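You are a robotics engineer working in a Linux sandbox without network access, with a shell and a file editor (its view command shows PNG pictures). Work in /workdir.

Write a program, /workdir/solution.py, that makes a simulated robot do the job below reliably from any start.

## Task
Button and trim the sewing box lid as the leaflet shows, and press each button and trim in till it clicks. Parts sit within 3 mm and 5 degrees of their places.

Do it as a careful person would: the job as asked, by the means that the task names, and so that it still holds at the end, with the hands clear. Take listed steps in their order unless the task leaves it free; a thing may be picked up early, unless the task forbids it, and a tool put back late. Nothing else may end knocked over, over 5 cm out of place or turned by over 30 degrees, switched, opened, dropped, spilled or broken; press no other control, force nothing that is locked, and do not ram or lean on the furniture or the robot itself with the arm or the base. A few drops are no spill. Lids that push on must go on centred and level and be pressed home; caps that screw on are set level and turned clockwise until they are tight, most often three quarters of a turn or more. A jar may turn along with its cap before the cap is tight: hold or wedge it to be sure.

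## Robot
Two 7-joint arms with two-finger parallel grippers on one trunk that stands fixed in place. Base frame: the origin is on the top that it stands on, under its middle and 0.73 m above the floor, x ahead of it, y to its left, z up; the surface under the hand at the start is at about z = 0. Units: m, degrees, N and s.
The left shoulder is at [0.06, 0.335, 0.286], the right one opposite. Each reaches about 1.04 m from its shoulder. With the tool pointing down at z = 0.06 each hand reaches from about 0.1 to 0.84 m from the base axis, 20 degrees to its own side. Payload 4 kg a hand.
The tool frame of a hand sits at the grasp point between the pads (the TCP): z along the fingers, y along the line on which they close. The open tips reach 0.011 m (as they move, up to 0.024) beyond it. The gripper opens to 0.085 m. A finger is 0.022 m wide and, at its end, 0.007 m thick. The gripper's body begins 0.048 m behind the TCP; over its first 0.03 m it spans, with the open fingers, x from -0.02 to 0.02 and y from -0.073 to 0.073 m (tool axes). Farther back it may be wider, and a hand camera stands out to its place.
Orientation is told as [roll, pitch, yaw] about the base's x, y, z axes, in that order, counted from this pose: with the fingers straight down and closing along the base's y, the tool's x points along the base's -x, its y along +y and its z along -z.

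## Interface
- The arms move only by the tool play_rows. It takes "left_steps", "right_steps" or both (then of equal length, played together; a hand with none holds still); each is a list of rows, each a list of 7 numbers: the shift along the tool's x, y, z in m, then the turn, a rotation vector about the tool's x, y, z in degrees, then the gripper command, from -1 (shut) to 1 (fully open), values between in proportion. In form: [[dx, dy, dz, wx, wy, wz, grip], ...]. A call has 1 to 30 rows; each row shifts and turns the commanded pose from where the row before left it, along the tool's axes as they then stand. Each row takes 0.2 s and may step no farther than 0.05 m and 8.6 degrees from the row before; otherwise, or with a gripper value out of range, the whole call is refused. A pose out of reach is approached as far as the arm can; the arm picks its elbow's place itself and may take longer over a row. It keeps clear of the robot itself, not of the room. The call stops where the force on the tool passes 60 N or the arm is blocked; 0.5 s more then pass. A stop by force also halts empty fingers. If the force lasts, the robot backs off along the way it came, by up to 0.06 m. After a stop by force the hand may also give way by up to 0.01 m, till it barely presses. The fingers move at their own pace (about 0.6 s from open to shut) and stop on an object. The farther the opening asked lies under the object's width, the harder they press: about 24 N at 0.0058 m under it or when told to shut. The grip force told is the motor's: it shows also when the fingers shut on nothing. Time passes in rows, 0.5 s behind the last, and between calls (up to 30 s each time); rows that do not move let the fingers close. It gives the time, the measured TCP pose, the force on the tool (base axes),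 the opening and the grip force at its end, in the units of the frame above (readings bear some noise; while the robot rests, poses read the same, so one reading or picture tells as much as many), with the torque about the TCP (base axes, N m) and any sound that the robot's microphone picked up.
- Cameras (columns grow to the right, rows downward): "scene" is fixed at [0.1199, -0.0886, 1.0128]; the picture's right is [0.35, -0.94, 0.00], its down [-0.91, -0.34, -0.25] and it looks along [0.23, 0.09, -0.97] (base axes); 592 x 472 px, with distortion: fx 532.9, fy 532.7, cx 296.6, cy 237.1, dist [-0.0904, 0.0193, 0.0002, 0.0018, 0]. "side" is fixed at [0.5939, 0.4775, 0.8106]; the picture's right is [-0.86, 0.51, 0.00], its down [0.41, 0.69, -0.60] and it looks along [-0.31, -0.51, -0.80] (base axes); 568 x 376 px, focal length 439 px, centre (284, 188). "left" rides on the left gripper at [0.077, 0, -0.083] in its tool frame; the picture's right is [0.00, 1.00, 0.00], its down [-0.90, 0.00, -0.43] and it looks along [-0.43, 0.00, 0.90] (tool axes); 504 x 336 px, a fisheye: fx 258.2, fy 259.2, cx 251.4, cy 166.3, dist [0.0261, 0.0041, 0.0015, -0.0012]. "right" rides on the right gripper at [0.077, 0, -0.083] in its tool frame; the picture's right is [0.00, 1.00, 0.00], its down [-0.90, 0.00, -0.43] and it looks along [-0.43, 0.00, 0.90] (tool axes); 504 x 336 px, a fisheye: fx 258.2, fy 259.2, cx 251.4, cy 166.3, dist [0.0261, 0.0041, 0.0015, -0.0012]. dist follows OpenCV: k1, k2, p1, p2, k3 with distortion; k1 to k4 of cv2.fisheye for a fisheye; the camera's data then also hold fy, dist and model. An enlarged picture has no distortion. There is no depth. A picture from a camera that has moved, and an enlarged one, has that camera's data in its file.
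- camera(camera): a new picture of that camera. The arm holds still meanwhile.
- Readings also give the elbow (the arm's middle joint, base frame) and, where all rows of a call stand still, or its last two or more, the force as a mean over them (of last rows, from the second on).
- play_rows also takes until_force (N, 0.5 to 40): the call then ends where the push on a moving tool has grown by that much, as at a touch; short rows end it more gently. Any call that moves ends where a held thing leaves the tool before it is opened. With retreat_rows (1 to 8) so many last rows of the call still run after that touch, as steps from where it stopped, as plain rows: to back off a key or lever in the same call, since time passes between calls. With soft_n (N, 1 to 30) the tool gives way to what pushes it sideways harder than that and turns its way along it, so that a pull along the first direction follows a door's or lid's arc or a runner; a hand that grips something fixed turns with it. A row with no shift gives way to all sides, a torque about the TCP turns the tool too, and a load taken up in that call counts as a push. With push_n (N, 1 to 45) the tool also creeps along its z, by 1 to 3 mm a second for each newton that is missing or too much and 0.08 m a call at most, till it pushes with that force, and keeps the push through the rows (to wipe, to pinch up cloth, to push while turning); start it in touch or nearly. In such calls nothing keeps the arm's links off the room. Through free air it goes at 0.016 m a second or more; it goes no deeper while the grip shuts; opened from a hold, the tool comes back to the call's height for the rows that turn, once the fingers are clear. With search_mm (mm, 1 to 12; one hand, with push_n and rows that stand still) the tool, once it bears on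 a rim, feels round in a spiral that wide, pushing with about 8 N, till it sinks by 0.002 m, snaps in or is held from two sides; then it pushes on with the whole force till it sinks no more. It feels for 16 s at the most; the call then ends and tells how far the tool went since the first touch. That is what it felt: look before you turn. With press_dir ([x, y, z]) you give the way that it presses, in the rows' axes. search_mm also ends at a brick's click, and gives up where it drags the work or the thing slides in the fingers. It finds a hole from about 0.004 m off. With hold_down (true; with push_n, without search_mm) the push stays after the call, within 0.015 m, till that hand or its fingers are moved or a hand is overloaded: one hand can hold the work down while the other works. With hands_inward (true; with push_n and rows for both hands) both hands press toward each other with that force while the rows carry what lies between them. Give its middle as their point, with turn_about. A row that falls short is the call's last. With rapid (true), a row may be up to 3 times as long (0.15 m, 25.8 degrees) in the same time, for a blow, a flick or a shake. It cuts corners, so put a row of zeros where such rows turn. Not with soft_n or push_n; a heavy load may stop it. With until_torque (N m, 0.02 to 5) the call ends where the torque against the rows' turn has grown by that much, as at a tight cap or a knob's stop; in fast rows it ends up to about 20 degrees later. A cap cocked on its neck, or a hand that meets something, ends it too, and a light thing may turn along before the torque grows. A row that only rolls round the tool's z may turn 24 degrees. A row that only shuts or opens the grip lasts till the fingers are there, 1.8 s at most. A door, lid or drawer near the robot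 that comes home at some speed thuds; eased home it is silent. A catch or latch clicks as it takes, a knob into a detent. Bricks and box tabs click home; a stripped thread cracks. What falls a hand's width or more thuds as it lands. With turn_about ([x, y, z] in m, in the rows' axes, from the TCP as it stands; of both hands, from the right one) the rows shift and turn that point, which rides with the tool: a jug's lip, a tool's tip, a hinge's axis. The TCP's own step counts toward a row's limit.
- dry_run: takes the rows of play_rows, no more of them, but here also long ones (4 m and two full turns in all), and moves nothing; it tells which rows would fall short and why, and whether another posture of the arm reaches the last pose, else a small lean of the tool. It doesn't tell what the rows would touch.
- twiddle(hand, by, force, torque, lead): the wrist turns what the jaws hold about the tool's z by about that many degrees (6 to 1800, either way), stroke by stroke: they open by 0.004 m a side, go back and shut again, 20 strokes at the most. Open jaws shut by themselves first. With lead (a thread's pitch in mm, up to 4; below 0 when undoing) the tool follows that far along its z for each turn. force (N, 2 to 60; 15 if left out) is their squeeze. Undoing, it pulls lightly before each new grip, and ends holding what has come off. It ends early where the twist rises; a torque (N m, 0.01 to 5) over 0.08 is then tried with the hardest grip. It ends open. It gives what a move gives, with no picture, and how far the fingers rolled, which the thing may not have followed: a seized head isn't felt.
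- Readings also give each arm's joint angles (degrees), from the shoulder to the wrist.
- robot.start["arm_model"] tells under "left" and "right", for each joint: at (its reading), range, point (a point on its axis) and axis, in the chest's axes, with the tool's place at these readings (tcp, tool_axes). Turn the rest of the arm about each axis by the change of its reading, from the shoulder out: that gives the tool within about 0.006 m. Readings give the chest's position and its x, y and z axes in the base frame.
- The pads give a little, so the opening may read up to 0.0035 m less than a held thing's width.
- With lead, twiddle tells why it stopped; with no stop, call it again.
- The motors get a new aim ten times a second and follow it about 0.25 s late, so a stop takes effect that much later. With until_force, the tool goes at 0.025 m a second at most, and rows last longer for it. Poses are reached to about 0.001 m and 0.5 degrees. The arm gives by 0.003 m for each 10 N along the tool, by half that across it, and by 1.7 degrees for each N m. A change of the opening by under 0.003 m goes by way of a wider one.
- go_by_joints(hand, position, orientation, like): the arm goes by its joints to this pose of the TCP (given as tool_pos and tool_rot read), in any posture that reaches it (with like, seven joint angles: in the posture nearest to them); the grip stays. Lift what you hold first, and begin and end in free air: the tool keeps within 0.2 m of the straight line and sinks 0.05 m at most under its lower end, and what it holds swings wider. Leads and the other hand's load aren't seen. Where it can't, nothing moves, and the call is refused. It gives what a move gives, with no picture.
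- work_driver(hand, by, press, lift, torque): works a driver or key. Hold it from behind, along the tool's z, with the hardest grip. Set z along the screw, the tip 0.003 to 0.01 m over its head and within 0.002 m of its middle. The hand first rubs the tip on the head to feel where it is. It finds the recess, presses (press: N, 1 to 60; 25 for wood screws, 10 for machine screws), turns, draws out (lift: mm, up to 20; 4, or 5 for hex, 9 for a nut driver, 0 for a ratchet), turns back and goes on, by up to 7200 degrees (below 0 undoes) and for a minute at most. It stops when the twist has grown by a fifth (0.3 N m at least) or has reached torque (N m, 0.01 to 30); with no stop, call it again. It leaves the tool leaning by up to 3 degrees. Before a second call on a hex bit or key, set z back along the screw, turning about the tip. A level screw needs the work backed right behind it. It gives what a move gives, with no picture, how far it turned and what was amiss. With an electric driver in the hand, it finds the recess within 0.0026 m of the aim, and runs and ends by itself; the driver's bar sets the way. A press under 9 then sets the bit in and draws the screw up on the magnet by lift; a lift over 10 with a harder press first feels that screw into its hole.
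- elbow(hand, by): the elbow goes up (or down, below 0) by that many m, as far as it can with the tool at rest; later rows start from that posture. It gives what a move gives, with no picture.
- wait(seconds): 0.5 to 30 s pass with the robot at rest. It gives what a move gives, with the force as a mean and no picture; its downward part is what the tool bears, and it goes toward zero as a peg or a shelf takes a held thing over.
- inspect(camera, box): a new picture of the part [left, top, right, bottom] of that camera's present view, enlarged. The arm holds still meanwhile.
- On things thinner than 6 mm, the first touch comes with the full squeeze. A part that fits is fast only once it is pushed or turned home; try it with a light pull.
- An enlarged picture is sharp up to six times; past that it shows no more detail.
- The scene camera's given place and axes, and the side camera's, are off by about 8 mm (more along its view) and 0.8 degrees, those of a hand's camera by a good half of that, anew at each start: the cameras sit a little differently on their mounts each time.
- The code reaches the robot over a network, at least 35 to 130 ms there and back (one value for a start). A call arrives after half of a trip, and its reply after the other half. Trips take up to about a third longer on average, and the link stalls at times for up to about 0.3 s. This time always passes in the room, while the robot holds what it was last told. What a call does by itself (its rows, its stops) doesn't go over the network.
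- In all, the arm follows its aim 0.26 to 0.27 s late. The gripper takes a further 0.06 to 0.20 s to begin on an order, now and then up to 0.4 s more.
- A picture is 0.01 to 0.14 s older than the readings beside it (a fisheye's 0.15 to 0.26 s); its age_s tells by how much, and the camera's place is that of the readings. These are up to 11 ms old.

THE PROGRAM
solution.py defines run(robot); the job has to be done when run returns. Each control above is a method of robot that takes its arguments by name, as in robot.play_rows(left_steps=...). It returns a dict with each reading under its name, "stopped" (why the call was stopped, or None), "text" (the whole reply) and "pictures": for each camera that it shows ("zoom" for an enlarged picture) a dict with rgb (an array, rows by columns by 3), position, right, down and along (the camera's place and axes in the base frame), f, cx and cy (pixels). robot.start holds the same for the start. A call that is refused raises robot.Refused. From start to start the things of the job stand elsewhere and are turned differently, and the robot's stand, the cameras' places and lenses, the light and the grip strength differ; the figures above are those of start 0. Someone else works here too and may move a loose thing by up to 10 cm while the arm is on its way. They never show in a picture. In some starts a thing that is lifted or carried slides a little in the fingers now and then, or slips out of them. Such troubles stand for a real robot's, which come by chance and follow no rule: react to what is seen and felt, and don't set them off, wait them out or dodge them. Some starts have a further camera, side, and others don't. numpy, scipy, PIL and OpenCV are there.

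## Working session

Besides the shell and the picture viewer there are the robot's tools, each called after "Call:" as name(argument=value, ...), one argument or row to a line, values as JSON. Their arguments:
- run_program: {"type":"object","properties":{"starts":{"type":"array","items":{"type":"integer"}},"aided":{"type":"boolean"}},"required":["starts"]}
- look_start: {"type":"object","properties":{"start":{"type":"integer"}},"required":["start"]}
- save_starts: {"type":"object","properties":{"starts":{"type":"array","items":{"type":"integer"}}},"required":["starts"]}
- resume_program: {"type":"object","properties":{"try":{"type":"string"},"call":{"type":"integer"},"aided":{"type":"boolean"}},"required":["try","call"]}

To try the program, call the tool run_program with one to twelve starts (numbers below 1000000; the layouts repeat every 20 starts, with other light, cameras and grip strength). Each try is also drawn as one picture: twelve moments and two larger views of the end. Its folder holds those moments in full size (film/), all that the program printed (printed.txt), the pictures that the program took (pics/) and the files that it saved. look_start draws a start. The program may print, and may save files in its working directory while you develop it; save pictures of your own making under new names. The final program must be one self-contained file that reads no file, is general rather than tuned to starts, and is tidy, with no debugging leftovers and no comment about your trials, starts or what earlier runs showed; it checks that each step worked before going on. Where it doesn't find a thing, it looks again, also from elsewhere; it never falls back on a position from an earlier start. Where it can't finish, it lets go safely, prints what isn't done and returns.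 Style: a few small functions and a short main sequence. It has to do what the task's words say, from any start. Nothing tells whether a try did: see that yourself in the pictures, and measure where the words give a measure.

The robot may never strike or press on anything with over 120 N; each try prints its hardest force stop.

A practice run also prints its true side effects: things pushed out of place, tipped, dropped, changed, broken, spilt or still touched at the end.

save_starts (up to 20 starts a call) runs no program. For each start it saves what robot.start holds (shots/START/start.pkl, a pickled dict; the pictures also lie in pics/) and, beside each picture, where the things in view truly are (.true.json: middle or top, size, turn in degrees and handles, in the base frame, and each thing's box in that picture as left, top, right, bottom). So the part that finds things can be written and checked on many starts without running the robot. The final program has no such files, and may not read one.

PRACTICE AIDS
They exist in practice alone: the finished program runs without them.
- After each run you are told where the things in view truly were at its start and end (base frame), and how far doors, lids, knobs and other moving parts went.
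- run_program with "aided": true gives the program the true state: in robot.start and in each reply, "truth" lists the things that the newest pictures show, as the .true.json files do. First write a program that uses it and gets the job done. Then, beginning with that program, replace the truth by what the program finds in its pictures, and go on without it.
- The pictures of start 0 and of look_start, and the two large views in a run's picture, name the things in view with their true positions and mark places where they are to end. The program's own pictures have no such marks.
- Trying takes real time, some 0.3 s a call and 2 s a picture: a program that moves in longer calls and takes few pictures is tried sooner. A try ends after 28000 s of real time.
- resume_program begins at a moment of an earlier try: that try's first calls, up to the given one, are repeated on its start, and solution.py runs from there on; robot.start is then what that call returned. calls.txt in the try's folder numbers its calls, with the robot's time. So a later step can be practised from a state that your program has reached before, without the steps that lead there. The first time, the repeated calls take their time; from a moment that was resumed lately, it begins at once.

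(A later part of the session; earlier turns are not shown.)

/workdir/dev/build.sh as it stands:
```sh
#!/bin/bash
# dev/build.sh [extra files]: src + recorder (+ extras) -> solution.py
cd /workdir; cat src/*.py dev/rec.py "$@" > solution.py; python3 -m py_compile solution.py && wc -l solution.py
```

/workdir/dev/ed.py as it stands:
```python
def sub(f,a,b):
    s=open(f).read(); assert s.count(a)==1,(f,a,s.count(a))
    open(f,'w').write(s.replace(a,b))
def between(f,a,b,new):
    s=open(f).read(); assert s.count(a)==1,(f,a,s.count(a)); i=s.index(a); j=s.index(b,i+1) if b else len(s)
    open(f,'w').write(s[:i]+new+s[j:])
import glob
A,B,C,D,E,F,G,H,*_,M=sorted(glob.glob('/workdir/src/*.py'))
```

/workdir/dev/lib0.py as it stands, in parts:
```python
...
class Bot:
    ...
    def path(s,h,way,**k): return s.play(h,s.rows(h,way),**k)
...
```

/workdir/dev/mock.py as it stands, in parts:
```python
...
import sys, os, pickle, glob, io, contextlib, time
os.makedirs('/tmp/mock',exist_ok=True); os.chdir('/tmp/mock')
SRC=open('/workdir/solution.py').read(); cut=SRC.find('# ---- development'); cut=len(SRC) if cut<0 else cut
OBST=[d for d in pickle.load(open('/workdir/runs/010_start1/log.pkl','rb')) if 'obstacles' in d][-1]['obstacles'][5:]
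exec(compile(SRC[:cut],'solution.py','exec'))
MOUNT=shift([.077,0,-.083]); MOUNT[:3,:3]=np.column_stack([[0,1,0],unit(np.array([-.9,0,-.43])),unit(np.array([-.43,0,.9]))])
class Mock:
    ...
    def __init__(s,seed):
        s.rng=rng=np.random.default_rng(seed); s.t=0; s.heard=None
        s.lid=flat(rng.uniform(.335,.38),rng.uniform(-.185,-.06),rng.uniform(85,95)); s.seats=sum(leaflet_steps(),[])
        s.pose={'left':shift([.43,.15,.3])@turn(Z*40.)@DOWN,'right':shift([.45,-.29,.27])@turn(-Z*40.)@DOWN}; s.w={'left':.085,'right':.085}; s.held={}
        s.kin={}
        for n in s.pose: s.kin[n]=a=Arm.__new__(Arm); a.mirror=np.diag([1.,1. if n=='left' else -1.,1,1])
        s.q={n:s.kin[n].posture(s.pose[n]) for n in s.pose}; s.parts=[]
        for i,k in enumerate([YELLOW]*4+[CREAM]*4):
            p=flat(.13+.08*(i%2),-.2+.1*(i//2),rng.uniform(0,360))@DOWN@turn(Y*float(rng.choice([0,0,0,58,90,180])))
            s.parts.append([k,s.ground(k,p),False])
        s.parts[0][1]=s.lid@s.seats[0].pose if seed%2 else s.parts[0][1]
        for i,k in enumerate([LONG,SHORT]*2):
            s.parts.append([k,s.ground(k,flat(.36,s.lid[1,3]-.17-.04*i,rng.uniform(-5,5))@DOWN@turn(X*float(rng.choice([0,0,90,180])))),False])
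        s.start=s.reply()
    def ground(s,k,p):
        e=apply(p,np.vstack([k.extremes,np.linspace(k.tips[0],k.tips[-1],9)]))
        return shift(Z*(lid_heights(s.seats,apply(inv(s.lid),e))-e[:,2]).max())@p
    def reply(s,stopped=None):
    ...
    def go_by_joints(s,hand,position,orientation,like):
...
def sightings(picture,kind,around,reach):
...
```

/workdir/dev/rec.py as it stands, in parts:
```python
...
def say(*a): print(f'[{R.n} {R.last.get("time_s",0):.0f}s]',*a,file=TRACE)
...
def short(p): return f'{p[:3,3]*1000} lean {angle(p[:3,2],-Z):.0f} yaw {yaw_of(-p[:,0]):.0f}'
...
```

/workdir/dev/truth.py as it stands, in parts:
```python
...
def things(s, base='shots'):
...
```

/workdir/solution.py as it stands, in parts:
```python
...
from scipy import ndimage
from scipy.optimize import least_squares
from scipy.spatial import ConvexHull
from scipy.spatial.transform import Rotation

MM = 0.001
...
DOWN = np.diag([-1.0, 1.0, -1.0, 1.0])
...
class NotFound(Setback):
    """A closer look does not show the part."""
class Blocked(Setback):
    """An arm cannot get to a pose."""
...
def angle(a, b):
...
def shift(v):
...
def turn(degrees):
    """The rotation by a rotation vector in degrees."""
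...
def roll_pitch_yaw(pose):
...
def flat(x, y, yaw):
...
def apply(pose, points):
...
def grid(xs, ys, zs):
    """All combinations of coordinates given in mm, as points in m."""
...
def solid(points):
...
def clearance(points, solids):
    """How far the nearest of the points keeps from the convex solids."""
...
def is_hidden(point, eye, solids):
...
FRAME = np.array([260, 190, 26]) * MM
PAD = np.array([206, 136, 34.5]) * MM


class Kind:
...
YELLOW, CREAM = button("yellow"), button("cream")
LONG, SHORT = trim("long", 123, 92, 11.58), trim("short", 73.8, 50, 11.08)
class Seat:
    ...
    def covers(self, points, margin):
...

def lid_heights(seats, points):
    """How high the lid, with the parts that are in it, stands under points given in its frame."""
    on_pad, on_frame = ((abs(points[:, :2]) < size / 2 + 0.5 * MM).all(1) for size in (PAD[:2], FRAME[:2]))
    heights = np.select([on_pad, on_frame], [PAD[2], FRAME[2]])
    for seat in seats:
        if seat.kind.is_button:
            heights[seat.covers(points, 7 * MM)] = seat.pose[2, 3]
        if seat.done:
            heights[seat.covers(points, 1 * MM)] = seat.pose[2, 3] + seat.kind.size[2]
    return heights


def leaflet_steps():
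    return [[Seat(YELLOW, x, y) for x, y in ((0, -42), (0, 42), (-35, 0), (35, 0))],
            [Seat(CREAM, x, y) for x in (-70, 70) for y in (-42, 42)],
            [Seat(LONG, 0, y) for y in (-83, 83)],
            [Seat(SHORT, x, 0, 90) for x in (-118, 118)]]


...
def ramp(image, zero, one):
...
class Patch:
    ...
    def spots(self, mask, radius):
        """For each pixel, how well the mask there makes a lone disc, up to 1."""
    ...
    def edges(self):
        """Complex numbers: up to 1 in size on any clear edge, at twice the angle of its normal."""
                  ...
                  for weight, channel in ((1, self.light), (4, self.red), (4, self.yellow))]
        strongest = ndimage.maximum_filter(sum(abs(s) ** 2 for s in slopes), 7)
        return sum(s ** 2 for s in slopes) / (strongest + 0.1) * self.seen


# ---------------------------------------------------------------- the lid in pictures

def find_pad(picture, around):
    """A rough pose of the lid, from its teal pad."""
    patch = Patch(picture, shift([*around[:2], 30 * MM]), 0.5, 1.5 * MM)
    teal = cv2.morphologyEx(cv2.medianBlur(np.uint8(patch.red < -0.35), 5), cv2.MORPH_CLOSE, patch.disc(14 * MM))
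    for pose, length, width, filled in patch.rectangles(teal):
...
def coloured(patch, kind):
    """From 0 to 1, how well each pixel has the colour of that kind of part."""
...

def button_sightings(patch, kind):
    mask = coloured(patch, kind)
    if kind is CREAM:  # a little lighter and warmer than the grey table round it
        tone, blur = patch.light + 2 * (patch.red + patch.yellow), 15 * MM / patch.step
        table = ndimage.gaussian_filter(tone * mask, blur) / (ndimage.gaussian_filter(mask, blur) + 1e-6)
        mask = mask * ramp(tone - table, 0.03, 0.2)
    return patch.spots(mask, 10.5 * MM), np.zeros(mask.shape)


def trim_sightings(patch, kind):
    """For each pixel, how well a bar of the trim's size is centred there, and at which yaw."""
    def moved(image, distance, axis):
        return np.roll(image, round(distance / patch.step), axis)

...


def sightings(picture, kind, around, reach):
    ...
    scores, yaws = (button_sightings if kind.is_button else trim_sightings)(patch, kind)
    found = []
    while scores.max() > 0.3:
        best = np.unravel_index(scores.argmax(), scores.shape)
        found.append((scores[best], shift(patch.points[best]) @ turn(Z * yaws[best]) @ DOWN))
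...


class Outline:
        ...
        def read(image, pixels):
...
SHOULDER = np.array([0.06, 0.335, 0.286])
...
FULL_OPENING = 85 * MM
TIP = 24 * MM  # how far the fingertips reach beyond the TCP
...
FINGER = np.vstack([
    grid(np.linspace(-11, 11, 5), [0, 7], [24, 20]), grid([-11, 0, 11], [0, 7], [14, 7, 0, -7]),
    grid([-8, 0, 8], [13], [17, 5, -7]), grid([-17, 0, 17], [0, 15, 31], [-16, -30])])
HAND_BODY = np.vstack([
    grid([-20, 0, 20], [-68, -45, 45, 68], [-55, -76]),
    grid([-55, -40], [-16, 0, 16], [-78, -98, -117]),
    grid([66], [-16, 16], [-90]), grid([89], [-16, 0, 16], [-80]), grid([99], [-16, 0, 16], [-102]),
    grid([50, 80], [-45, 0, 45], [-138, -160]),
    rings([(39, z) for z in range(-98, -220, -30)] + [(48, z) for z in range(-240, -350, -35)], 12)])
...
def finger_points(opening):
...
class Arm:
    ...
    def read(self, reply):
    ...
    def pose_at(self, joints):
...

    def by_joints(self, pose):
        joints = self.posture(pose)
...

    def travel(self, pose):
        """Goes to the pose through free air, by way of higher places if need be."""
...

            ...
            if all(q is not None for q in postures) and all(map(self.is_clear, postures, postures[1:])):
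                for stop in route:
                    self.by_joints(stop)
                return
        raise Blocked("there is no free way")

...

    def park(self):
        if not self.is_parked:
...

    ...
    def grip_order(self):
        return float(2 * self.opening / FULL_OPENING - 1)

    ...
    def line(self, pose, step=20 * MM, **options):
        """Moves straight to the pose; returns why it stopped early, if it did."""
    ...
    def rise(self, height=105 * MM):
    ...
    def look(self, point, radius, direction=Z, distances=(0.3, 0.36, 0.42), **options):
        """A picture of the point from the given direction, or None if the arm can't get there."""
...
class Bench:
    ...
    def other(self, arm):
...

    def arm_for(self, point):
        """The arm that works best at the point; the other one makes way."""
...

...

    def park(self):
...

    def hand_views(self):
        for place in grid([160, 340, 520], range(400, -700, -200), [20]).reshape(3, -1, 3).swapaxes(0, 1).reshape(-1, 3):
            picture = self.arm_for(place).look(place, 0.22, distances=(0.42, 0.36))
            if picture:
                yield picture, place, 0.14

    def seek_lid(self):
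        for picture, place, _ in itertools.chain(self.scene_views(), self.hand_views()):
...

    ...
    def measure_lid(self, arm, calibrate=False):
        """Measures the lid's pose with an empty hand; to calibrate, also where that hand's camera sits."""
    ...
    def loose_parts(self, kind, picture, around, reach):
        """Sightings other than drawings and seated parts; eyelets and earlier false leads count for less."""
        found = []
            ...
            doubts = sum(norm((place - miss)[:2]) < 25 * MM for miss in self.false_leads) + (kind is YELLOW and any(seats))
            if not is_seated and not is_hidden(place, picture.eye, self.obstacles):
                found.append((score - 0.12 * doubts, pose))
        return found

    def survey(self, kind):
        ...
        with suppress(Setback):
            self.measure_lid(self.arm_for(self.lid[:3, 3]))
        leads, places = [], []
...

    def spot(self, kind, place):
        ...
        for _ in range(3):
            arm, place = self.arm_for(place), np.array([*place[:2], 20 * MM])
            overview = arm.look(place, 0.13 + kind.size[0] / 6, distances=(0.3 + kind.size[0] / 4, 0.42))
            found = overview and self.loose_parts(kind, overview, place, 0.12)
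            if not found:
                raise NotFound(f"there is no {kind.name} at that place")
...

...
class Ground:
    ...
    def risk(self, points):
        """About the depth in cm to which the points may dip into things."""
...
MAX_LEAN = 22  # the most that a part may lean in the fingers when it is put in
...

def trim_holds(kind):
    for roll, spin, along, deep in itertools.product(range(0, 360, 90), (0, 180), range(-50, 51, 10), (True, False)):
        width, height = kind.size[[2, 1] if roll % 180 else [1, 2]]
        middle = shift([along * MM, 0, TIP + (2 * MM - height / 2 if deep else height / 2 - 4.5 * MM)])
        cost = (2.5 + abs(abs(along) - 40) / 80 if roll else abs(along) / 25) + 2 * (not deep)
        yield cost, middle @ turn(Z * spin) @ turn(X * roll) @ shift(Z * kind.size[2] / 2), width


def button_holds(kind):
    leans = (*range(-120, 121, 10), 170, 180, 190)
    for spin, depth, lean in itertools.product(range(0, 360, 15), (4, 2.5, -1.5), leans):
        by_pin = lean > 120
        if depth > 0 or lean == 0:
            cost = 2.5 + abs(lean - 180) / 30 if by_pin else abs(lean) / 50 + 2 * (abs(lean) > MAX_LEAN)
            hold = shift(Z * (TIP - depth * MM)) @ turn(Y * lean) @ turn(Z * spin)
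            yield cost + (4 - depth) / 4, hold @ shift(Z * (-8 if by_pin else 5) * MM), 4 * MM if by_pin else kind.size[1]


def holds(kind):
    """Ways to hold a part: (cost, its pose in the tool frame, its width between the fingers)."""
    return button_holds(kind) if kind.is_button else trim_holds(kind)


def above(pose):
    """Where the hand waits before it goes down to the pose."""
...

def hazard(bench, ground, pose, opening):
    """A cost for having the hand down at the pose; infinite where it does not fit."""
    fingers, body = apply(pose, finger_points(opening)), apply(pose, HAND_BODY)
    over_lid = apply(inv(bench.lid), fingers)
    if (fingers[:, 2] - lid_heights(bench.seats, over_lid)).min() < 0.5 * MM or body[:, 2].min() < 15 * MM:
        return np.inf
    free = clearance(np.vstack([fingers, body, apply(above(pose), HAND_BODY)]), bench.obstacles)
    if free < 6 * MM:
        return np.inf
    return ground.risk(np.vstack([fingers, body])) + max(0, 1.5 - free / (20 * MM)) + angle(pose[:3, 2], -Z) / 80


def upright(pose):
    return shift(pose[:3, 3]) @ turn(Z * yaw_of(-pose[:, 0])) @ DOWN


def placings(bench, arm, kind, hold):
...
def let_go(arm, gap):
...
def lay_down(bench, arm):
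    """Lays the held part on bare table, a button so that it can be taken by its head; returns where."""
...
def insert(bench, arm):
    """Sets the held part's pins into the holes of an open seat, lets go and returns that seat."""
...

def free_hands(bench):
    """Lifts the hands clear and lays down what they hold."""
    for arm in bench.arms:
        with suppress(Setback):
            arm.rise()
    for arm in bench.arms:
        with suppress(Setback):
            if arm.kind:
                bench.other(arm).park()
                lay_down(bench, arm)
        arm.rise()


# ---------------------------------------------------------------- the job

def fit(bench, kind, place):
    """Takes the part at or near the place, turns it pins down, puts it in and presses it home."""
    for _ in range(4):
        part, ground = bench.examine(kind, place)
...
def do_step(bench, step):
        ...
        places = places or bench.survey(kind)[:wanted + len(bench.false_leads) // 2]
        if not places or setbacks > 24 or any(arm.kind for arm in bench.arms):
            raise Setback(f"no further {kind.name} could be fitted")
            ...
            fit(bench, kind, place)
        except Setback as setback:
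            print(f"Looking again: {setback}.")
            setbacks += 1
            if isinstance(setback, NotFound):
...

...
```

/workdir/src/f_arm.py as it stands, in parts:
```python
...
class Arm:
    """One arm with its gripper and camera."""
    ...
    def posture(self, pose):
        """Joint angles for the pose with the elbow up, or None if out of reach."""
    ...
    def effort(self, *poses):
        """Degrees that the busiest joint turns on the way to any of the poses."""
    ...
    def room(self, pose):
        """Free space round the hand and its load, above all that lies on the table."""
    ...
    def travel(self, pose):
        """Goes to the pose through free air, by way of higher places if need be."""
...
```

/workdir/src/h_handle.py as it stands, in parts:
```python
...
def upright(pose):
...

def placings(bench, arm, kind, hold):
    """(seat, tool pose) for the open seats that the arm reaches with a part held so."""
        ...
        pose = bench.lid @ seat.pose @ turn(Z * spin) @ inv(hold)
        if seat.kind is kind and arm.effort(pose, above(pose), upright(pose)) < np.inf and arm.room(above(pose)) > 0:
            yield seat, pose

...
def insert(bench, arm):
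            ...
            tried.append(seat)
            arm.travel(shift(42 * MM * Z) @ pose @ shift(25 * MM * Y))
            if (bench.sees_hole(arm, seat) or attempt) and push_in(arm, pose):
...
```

```bash
cd /workdir && cat > /tmp/e.py <<'E'
exec(open('dev/ed.py').read())
# lid heights with a margin
between(B,'def lid_heights','def leaflet_steps','''def lid_heights(seats, points, margin):
    """How high the lid, with the parts that are in it, stands within the margin of points given in its frame."""
    on_pad, on_frame = ((abs(points[:, :2]) < size / 2 + margin).all(1) for size in (PAD[:2], FRAME[:2]))
    heights = np.select([on_pad, on_frame], [PAD[2], FRAME[2]])
    for seat in seats if on_frame.any() else ():
        if seat.kind.is_button:
            heights[seat.covers(points, DIMPLE - margin)] = seat.pose[2, 3]
        if seat.done:
            heights[seat.covers(points, margin)] = seat.pose[2, 3] + seat.kind.size[2]
    return heights


''')
sub(B,'PAD = np.array([206, 136, 34.5]) * MM\n','PAD = np.array([206, 136, 34.5]) * MM\nDIMPLE = 8 * MM  # how far the pad keeps from a seated button\n')
# circles
sub(C,'''        return sum(s ** 2 for s in slopes) / (strongest + 0.1) * self.seen
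''','''        return sum(s ** 2 for s in slopes) / (strongest + 0.1) * self.seen

    def circles(self, radius):
        """For each pixel, how clearly an edge runs round it at that radius."""
        ticks = np.arange(-int(1.3 * radius / self.step), int(1.3 * radius / self.step) + 1)
        offsets = ticks + 1j * ticks[:, None]
        ring = np.exp(-(abs(offsets) - radius / self.step) ** 2 / 1.5)
        return fftconvolve(self.edges(), ring / ring.sum() * np.exp(-2j * np.angle(offsets)), "same").real
''')
sub(A,'from scipy.optimize import least_squares\n','from scipy.optimize import least_squares\nfrom scipy.signal import fftconvolve\n')
between(E,'def button_sightings','def trim_sightings','''def button_sightings(patch, kind):
    """For each pixel, how much a disc of the button's colour, or else its round outline, is centred there."""
    mask = coloured(patch, kind)
    outlines = 1.5 * patch.circles(10.7 * MM) * ndimage.uniform_filter(mask, round(14 * MM / patch.step))
    if kind is CREAM:  # a little lighter and warmer than the grey table round it
        tone, blur = patch.light + 2 * (patch.red + patch.yellow), 15 * MM / patch.step
        table = ndimage.gaussian_filter(tone * mask, blur) / (ndimage.gaussian_filter(mask, blur) + 1e-6)
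        mask = mask * ramp(tone - table, 0.03, 0.2)
    return np.maximum(patch.spots(mask, 10.5 * MM), outlines), np.zeros(mask.shape)


''')
# arm
sub(F,'grid([-11, 0, 11], [0, 7], [14, 7, 0, -7]),','grid([-11, 0, 11], [0, 7], range(16, -9, -4)),')
between(F,'    def by_joints','    def travel','''    def by_joints(self, joints):
        """Goes to the posture; a wide swing that the robot refuses is made in two halves."""
        pose, halfway = self.pose_at(joints), (self.joints + joints) / 2
        angles = roll_pitch_yaw(pose @ DOWN)
        try:
            stopped = self.read(self.robot.go_by_joints(
                hand=self.name, position=pose[:3, 3].tolist(), orientation=angles.tolist(), like=joints.tolist()))
        except self.robot.Refused as refusal:
            if norm((self.pose_at(halfway) - (self.pose + pose) / 2)[:3, 3]) < 0.12:
                raise Blocked(str(refusal)) from refusal
            self.by_joints(halfway)
            self.by_joints(joints)
        else:
            if stopped:
                raise Blocked(stopped)

''')
sub(F,'''                for stop in route:
                    self.by_joints(stop)
''','''                for joints in postures[1:]:
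                    self.by_joints(joints)
''')
sub(F,"return float(2 * self.opening / FULL_OPENING - 1)","return float(min(2 * self.opening / FULL_OPENING - 1, 1))")
# bench
between(G,'    def arm_for','    def park','''    def arms_for(self, point):
        """The arms, first the one that works best at the point."""
        return sorted(self.arms, key=lambda arm: abs(norm((point - apply(arm.mirror, SHOULDER))[:2]) - 0.42))

    def look_down(self, point, radius, distances):
        """The arm that gets a picture of the point from above, and that picture; the other arm makes way."""
        for arm in self.arms_for(point):
            self.other(arm).park()
            picture = arm.look(point, radius, distances=distances)
            if picture:
                return arm, picture
        raise NotFound("no hand gets a view of that place")

''')
between(G,'    def hand_views','    def seek_lid','''    def hand_views(self):
        for y, x in itertools.product(range(400, -700, -200), (160, 340, 520)):
            place = np.array([x, y, 20]) * MM
            with suppress(Setback):
                yield self.look_down(place, 0.22, (0.42, 0.36))[1], place, 0.14

''')
sub(G,'''        found = []
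        for score, pose in sightings(picture, kind, around, reach):''','''        found = []
        screens = self.obstacles + [solid(apply(arm.pose, finger_points(arm.width))) for arm in self.arms]
        for score, pose in sightings(picture, kind, around, reach):''')
sub(G,'is_hidden(place, picture.eye, self.obstacles)','is_hidden(place, picture.eye, screens)')
sub(G,'''                found.append((score - 0.12 * doubts, pose))''','''                found.append((score - 0.12 * doubts - 0.4 * max(norm(sight) - 0.35, 0), pose))''')
sub(G,'"""Sightings other than drawings and seated parts; eyelets and earlier false leads count for less."""','"""Sightings other than drawings, fingers and seated parts; eyelets, false leads and far ones count less."""')
sub(G,'self.measure_lid(self.arm_for(self.lid[:3, 3]))','self.measure_lid(self.arms_for(self.lid[:3, 3])[0])')
sub(G,'''            arm, place = self.arm_for(place), np.array([*place[:2], 20 * MM])
            overview = arm.look(place, 0.13 + kind.size[0] / 6, distances=(0.3 + kind.size[0] / 4, 0.42))
            found = overview and self.loose_parts(kind, overview, place, 0.12)
''','''            place = np.array([*place[:2], 20 * MM])
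            arm, overview = self.look_down(place, 0.13 + kind.size[0] / 6, (0.3 + kind.size[0] / 4, 0.42))
            found = self.loose_parts(kind, overview, place, 0.12)
''')
# holds
between(H,'def trim_holds','def holds','''def trim_holds(kind):
    ways = [(roll, 0, deep) for roll in range(0, 360, 90) for deep in (True, False)]
    ways += [(0, pitch, True) for pitch in (-19, -10, 10, 19)]
    for (roll, pitch, deep), spin, along in itertools.product(ways, (0, 180), range(-50, 51, 10)):
        width, height = kind.size[[2, 1] if roll % 180 else [1, 2]]
        depth = height / 2 - (2 + abs(pitch) / 7) * MM if deep else 4.5 * MM - height / 2
        middle = shift(TIP * Z) @ turn(Y * pitch) @ shift([along * MM, 0, -depth])
        cost = (2.5 + abs(abs(along) - 40) / 80 if roll else abs(along) / 25) + abs(pitch) / 8 + 2 * (not deep)
        yield cost, middle @ turn(Z * spin) @ turn(X * roll) @ shift(Z * kind.size[2] / 2), width


def button_holds(kind):
    ways = [*itertools.product((*range(-120, 121, 10), 170, 180, 190), (4, 2.5)), (0, -1.5)]
    for (lean, depth), aside, spin in itertools.product(ways, (0, -6, 6), range(0, 360, 15)):
        by_pin = lean > 120
        cost = 2.5 + abs(lean - 180) / 30 if by_pin else abs(lean) / 50 + 2 * (abs(lean) > MAX_LEAN)
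        hold = shift([aside * MM, 0, TIP - depth * MM]) @ turn(Y * lean) @ turn(Z * spin)
        underside, width = (-8 * MM, 4 * MM) if by_pin else (5 * MM, kind.size[1])
        yield cost + (4 - depth) / 4 + abs(aside) / 10, hold @ shift(Z * underside), width


''')
between(H,'def hazard','def upright','''def hazard(bench, ground, pose, opening):
    """A cost for having the hand down at the pose; infinite where it does not fit."""
    def nears_lid(margin):
        return (fingers[:, 2] - lid_heights(bench.seats, apply(inv(bench.lid), fingers), margin)).min() < 0.5 * MM

    fingers, body = apply(pose, finger_points(opening)), apply(pose, HAND_BODY)
    if nears_lid(0.5 * MM) or body[:, 2].min() < 15 * MM:
        return np.inf
    free = clearance(np.vstack([fingers, body, apply(above(pose), HAND_BODY)]), bench.obstacles)
    if free < 6 * MM:
        return np.inf
    tightness = nears_lid(3 * MM) + max(0, 1.5 - free / (20 * MM))
    return tightness + ground.risk(np.vstack([fingers, body])) + angle(pose[:3, 2], -Z) / 80


''')
between(H,'def free_hands',None,'''def free_hands(bench):
    """Lifts the hands clear and lays down what they hold, if need be right where they are."""
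    for arm in bench.arms:
        with suppress(Setback):
            arm.rise()
    for arm in bench.arms:
        with suppress(Setback):
            if arm.kind:
                bench.other(arm).park()
                lay_down(bench, arm)
        with suppress(Setback):
            if arm.kind:
                arm.line(shift(-Z * arm.pose[2, 3]) @ arm.pose, step=4 * MM, until_force=3)
                let_go(arm, 9 * MM)
        arm.rise()


''')
sub(M,"if not places or setbacks > 24 or any(arm.kind for arm in bench.arms):","if not places or setbacks > 24:")
sub(M,'''    except Setback as setback:
        print(f"Stopped: {setback}.")
    bench.park()''','''    except (Setback, robot.Refused) as trouble:
        print(f"Stopped: {trouble}.")
        free_hands(bench)
    bench.park()''')
# mock: real layouts
f='/workdir/dev/mock.py'
sub(f,"apply(inv(s.lid),e))-e[:,2])","apply(inv(s.lid),e),0)-e[:,2])")
sub(f,"        s.start=s.reply()\n","""        if seed>=100:
            sys.path.insert(0,'/workdir/dev'); import truth as TR; T=TR.things(seed-100); s.parts=[]
            t=[t for t in T if 'box lid' in t['name']][0]; s.lid=flat(*t['centre'][:2],t['yaw']%180)
            leaf=[t for t in T if 'lid leaflet' in t['name']]; y=leaf[0]['centre'][1] if leaf else s.lid[1,3]-.02
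            OBST[:]=[np.c_[o[:,:3],o[:,3]-o[:,1]*(y+.194)+o[:,0]*.005] for o in OBST0]
            for t in T:
                k={'yellow covered button':YELLOW,'cream covered button':CREAM,'long nailhead trim':LONG,'short nailhead trim':SHORT}.get(t['name'])
                if k: s.parts.append([k,shift(t['centre'])@(turn(X*float(t['tilt'])) if k.is_button else turn(Z*(t['yaw']+90.*(k is SHORT)))@turn(X*180.*(t['tilt']>90)))@DOWN,False])
        s.start=s.reply()
""")
sub(f,"exec(compile(SRC[:cut],'solution.py','exec'))","OBST0=list(OBST)\nexec(compile(SRC[:cut],'solution.py','exec'))")
sub(f,"os.makedirs('/tmp/mock',exist_ok=True); os.chdir('/tmp/mock')","D='/tmp/mock/'+''.join(sys.argv[1:2]); os.makedirs(D,exist_ok=True); os.chdir(D)")
E
python3 /tmp/e.py && dev/build.sh && (OMP_NUM_THREADS=1 python3 dev/mock.py 110 & OMP_NUM_THREADS=1 python3 dev/mock.py 112; wait); grep -h "pick" /tmp/mock/110/trace.txt /tmp/mock/112/trace.txt | tr -s ' '
```

```text
1363 solution.py
112 12 seated 375 calls 34 s | All buttons and trims are pressed home. 
110 12 seated 380 calls 37 s | All buttons and trims are pressed home. 
[69 46s] pick left w 21.2 lean in hand 0 at [-0. -0. 25.] [153. -95. 105.] lean 0 yaw 90
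[100 71s] pick left w 21.2 lean in hand 0 at [-0. 0. 25.] [158. -48. 105.] lean 0 yaw 30
[132 97s] pick right w 21.2 lean in hand 0 at [-0. 0. 25.] [161. 63. 105.] lean 0 yaw -15
[163 122s] pick right w 21.2 lean in hand 0 at [-0. -0. 25.] [226. 31. 105.] lean 0 yaw 0
[201 150s] pick left w 21.2 lean in hand 0 at [-0. 0. 25.] [ 223. -151. 105.] lean 0 yaw -0
[233 176s] pick right w 21.2 lean in hand 90 at [-1. 0. 20.] [408. -30. 105.] lean 0 yaw -90
[260 197s] pick right w 21.2 lean in hand 20 at [-1.7 0. 24.7] [167.5 180. 105. ] lean 38 yaw 180
[292 223s] pick right w 21.2 lean in hand 0 at [ 0. 0. 25.] [488. -55. 105.] lean 0 yaw 135
[324 249s] pick left w 21.2 lean in hand 0 at [ 0. 0. 25.] [546. 94. 105.] lean 0 yaw 90
[363 278s] pick right w 14.0 lean in hand 0 at [ 0. 0. 26.] [ 356. -345. 105.] lean 0 yaw 180
[397 306s] pick right w 14.0 lean in hand 0 at [-0. 0. 26.] [ 356. -425. 105.] lean 0 yaw -180
[438 337s] pick right w 14.0 lean in hand 0 at [-0. -0. 26.] [ 356. -385. 105.] lean 0 yaw 180
[472 365s] pick right w 14.0 lean in hand 0 at [-20. 0. 26.] [ 283.7 -474.8 105. ] lean 0 yaw -159
[69 46s] pick right w 21.2 lean in hand 10 at [-0.9 -0. 24.9] [108. 53.7 105. ] lean 10 yaw 30
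[101 72s] pick left w 4.0 lean in hand 180 at [ 6. -0. 28.] [297.4 -25.2 105. ] lean 0 yaw 105
[149 112s] pick left w 21.2 lean in hand 0 at [-0. -0. 25.] [503. 120. 105.] lean 0 yaw 165
[180 137s] pick left w 21.2 lean in hand 0 at [ 0. 0. 25.] [529. 71. 105.] lean 0 yaw -120
[222 169s] pick left w 21.2 lean in hand 10 at [ 0.9 -0. 24.9] [100.7 -70. 105. ] lean 10 yaw 120
[253 194s] pick left w 21.2 lean in hand 0 at [ 0. -0. 25.] [202. -57. 105.] lean 0 yaw -165
[284 219s] pick left w 21.2 lean in hand 0 at [ 0. 0. 25.] [207. -5. 105.] lean 0 yaw -150
[316 245s] pick right w 21.2 lean in hand 0 at [ 0. -0. 25.] [490. -62. 105.] lean 0 yaw 0
[354 273s] pick right w 14.0 lean in hand 0 at [-0. 0. 26.] [ 324. -350. 105.] lean 0 yaw -178
[388 301s] pick right w 14.0 lean in hand 0 at [-0. -0. 26.] [ 327. -430. 105.] lean 0 yaw -178
[429 332s] pick right w 14.0 lean in hand 0 at [ 0. 0. 26.] [ 333. -390. 105.] lean 0 yaw 173
[463 360s] pick right w 14.0 lean in hand 10 at [ 0.6 0. 27.4] [ 241. -484.9 105. ] lean 10 yaw -165
```

```bash
cd /workdir; (OMP_NUM_THREADS=1 python3 dev/mock.py 100 101 102 103 104 105 106 107 108 1 & OMP_NUM_THREADS=1 python3 dev/mock.py 109 111 113 114 115 116 117 118 119 2; wait) | cut -c1-300
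```

```text
100 12 seated 374 calls 34 s | All buttons and trims are pressed home. 
101 12 seated 416 calls 41 s | Looking again: there is no free way. Looking again: there is no free way. All buttons and trims are pressed home. 
102 12 seated 361 calls 38 s | All buttons and trims are pressed home. 
103 12 seated 377 calls 38 s | All buttons and trims are pressed home. 
104 12 seated 363 calls 40 s | All buttons and trims are pressed home. 
105 12 seated 382 calls 40 s | All buttons and trims are pressed home. 
106 12 seated 360 calls 41 s | All buttons and trims are pressed home. 
107 12 seated 416 calls 39 s | All buttons and trims are pressed home. 
108 12 seated 375 calls 42 s | All buttons and trims are pressed home. 
1 12 seated 463 calls 33 s | All buttons and trims are pressed home. 
109 12 seated 379 calls 39 s | All buttons and trims are pressed home. 
111 12 seated 386 calls 42 s | Looking again: there is no free way. All buttons and trims are pressed home. 
113 12 seated 361 calls 39 s | All buttons and trims are pressed home. 
114 12 seated 378 calls 43 s | All buttons and trims are pressed home. 
115 12 seated 365 calls 39 s | All buttons and trims are pressed home. 
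116 12 seated 373 calls 40 s | All buttons and trims are pressed home. 
117 12 seated 361 calls 40 s | All buttons and trims are pressed home. 
118 12 seated 357 calls 45 s | All buttons and trims are pressed home. 
119 12 seated 391 calls 41 s | Looking again: there is no free way. All buttons and trims are pressed home. 
2 12 seated 537 calls 28 s | yellow button has not clicked home. All buttons and trims are pressed home. 
```

```bash
cd /workdir && cat > /tmp/x.py <<'E'

_t=Arm.travel
def _travel(arm,pose):
    try: _t(arm,pose)
    except Blocked as e:
        say('travel SETBACK',e,arm.name,short(arm.pose),'->',short(pose),arm.room(arm.pose),arm.room(pose),arm.joints,arm.posture(pose),[f.name for f in traceback.extract_stack()[-5:-1]]); raise
Arm.travel=_travel
E
cat /tmp/x.py >> dev/rec.py; dev/build.sh; (OMP_NUM_THREADS=1 python3 dev/mock.py 101 & OMP_NUM_THREADS=1 python3 dev/mock.py 111;  wait); (OMP_NUM_THREADS=1 python3 dev/mock.py 119 & OMP_NUM_THREADS=1 python3 dev/mock.py 2;  wait); grep -h -B2 -A2 "travel SETBACK" /tmp/mock/{101,111,119}/trace.txt | tr -s ' ' | cut -c1-330; grep -B8 -A3 "not clicked" /tmp/mock/2/trace.txt | tr -s ' '
```

```text
1370 solution.py
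101 12 seated 416 calls 53 s | Looking again: there is no free way. Looking again: there is no free way. All buttons and trims are pressed home. 
111 12 seated 386 calls 55 s | Looking again: there is no free way. All buttons and trims are pressed home. 
2 12 seated 536 calls 40 s | yellow button has not clicked home. All buttons and trims are pressed home. 
119 12 seated 391 calls 52 s | Looking again: there is no free way. All buttons and trims are pressed home. 
[452 349s] follow match 0.50 moved(tool) [0. 0. 0.] by 0.0 [390. -7.5 260. ] tilt 90.0
[458 355s] hand_over left w 14.0 at [ 0. 0. 26.]
[458 355s] travel SETBACK there is no free way left [390. 88. 260.] lean 90 yaw -162 -> [ 356. -318. 94.] lean 0 yaw 180 0.11600000000000014 0.014000000000000005 [-10.7 47. 0. 127.9 -79.3 91. -5.1] None ['do_step', 'fit', 'w', 'insert']
[458 355s] insert SETBACK there is no free way
[466 362s] lay_down [178. -80. 11.7]
--
[483 374s] follow match 0.50 moved(tool) [0. 0. 0.] by 0.0 [178. -80. 9.5] tilt 0.0
[486 377s] pick left w 14.0 lean in hand 0 at [ 0. -0. 26.] [178. -80. 105.] lean 0 yaw 120
[486 377s] travel SETBACK there is no free way left [178. -80. 105.] lean 0 yaw 120 -> [ 356. -318. 94.] lean 0 yaw 180 0.025000000000000064 0.014000000000000005 [ 74.1 31.3 0. 106.1 -0. 42.7 -14.1] None ['do_step', 'fit', 'w', 'insert']
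[486 377s] insert SETBACK there is no free way
[494 384s] lay_down [ 178. -180. 11.7]
--
[232 175s] follow match 0.50 moved(tool) [0. 0. 0.] by 0.0 [215. -39. 13.5] tilt 0.0
[235 178s] pick left w 21.2 lean in hand 0 at [ 0. 0. 25.] [215. -39. 105.] lean 0 yaw -45
[235 178s] travel SETBACK there is no free way left [215. -39. 105.] lean 0 yaw -45 -> [331.7 -87.3 95. ] lean 0 yaw -45 0.020999999999999977 0.01100000000000001 [ 67.5 28.8 0. 111.2 0. 40.1 157.5] None ['do_step', 'fit', 'w', 'insert']
[235 178s] insert SETBACK there is no free way
[243 185s] lay_down [ 99.1 -80. 11.3]
--
[68 45s] follow match 0.50 moved(tool) [0. 0. 0.] by 0.0 [102. -56. 13.5] tilt 0.0
[71 48s] pick left w 21.2 lean in hand 10 at [-0.9 0. 24.9] [104.5 -58.5 105. ] lean 10 yaw -45
[71 48s] travel SETBACK there is no free way left [104.5 -58.5 105. ] lean 10 yaw -45 -> [ 334.1 -159.8 94.7] lean 10 yaw -45 0.017867018930457057 0.011000000000000003 [ 79.2 32.5 0. 104.8 -7.2 51.2 150.7] None ['do_step', 'fit', 'w', 'insert']
[71 48s] insert SETBACK there is no free way
[79 55s] lay_down [174.5 -3. 8.9]
[108 78s] pick left w 21.2 lean in hand 40 at [-3.2 0. 23.8] [ 208.6 -210.3 105. ] lean 18 yaw 82
[116 85s] lay_down [ 196.2 -103.7 8.1]
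[127 92s] fit_part yellow button n3 match 0.50 [ 193.2 -102. 8.3] tilt 58.0
[132 96s] follow match 0.50 moved(tool) [0. 0. 0.] by 0.0 [ 193.2 -102. 8.3] tilt 58.0
[135 99s] pick left w 21.2 lean in hand 20 at [-1.7 -0. 24.7] [ 207.9 -110.5 105. ] lean 38 yaw 150
[139 102s] sees_hole True
[141 104s] push_in True off [-0. -0. 7.] NoneNone
[143 106s] insert [-35. 0.] [ 333. -183.5 83.2] lean 20 yaw -177
[148 111s] press_home SETBACK the yellow button has not clicked home
[161 120s] fit_part yellow button n3 match 0.50 [ 350.8 -172.4 38.1] tilt 58.0
[167 125s] follow match 0.50 moved(tool) [0. 0. 0.] by 0.0 [ 350.8 -172.4 38.1] tilt 58.0
[170 128s] pick left w 21.2 lean in hand 20 at [-4.3 -0. 24.7] [ 338.6 -176.3 105. ] lean 39 yaw 166
```

```bash
cd /workdir && cat > /tmp/e.py <<'E'
exec(open('dev/ed.py').read())
sub(H,'''def placings(''','''def lookout(pose):
    """Where the hand's camera sees the seat past the part that is to go in at the pose."""
    return shift(42 * MM * Z) @ pose @ shift(25 * MM * Y)


def placings(''')
sub(H,'''        if seat.kind is kind and arm.effort(pose, above(pose), upright(pose)) < np.inf and arm.room(above(pose)) > 0:
''','''        if seat.kind is kind and arm.effort(pose, lookout(pose), upright(pose)) < np.inf and arm.room(lookout(pose)) > 0:
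''')
sub(H,"arm.travel(shift(42 * MM * Z) @ pose @ shift(25 * MM * Y))","arm.travel(lookout(pose))")
E
python3 /tmp/e.py; dev/build.sh; (OMP_NUM_THREADS=1 python3 dev/mock.py 101 114 & OMP_NUM_THREADS=1 python3 dev/mock.py 111 119;  wait)
```

```text
1375 solution.py
111 12 seated 359 calls 34 s | All buttons and trims are pressed home. 
119 12 seated 362 calls 33 s | All buttons and trims are pressed home. 
101 12 seated 373 calls 32 s | All buttons and trims are pressed home. 
114 12 seated 378 calls 37 s | All buttons and trims are pressed home. 
```

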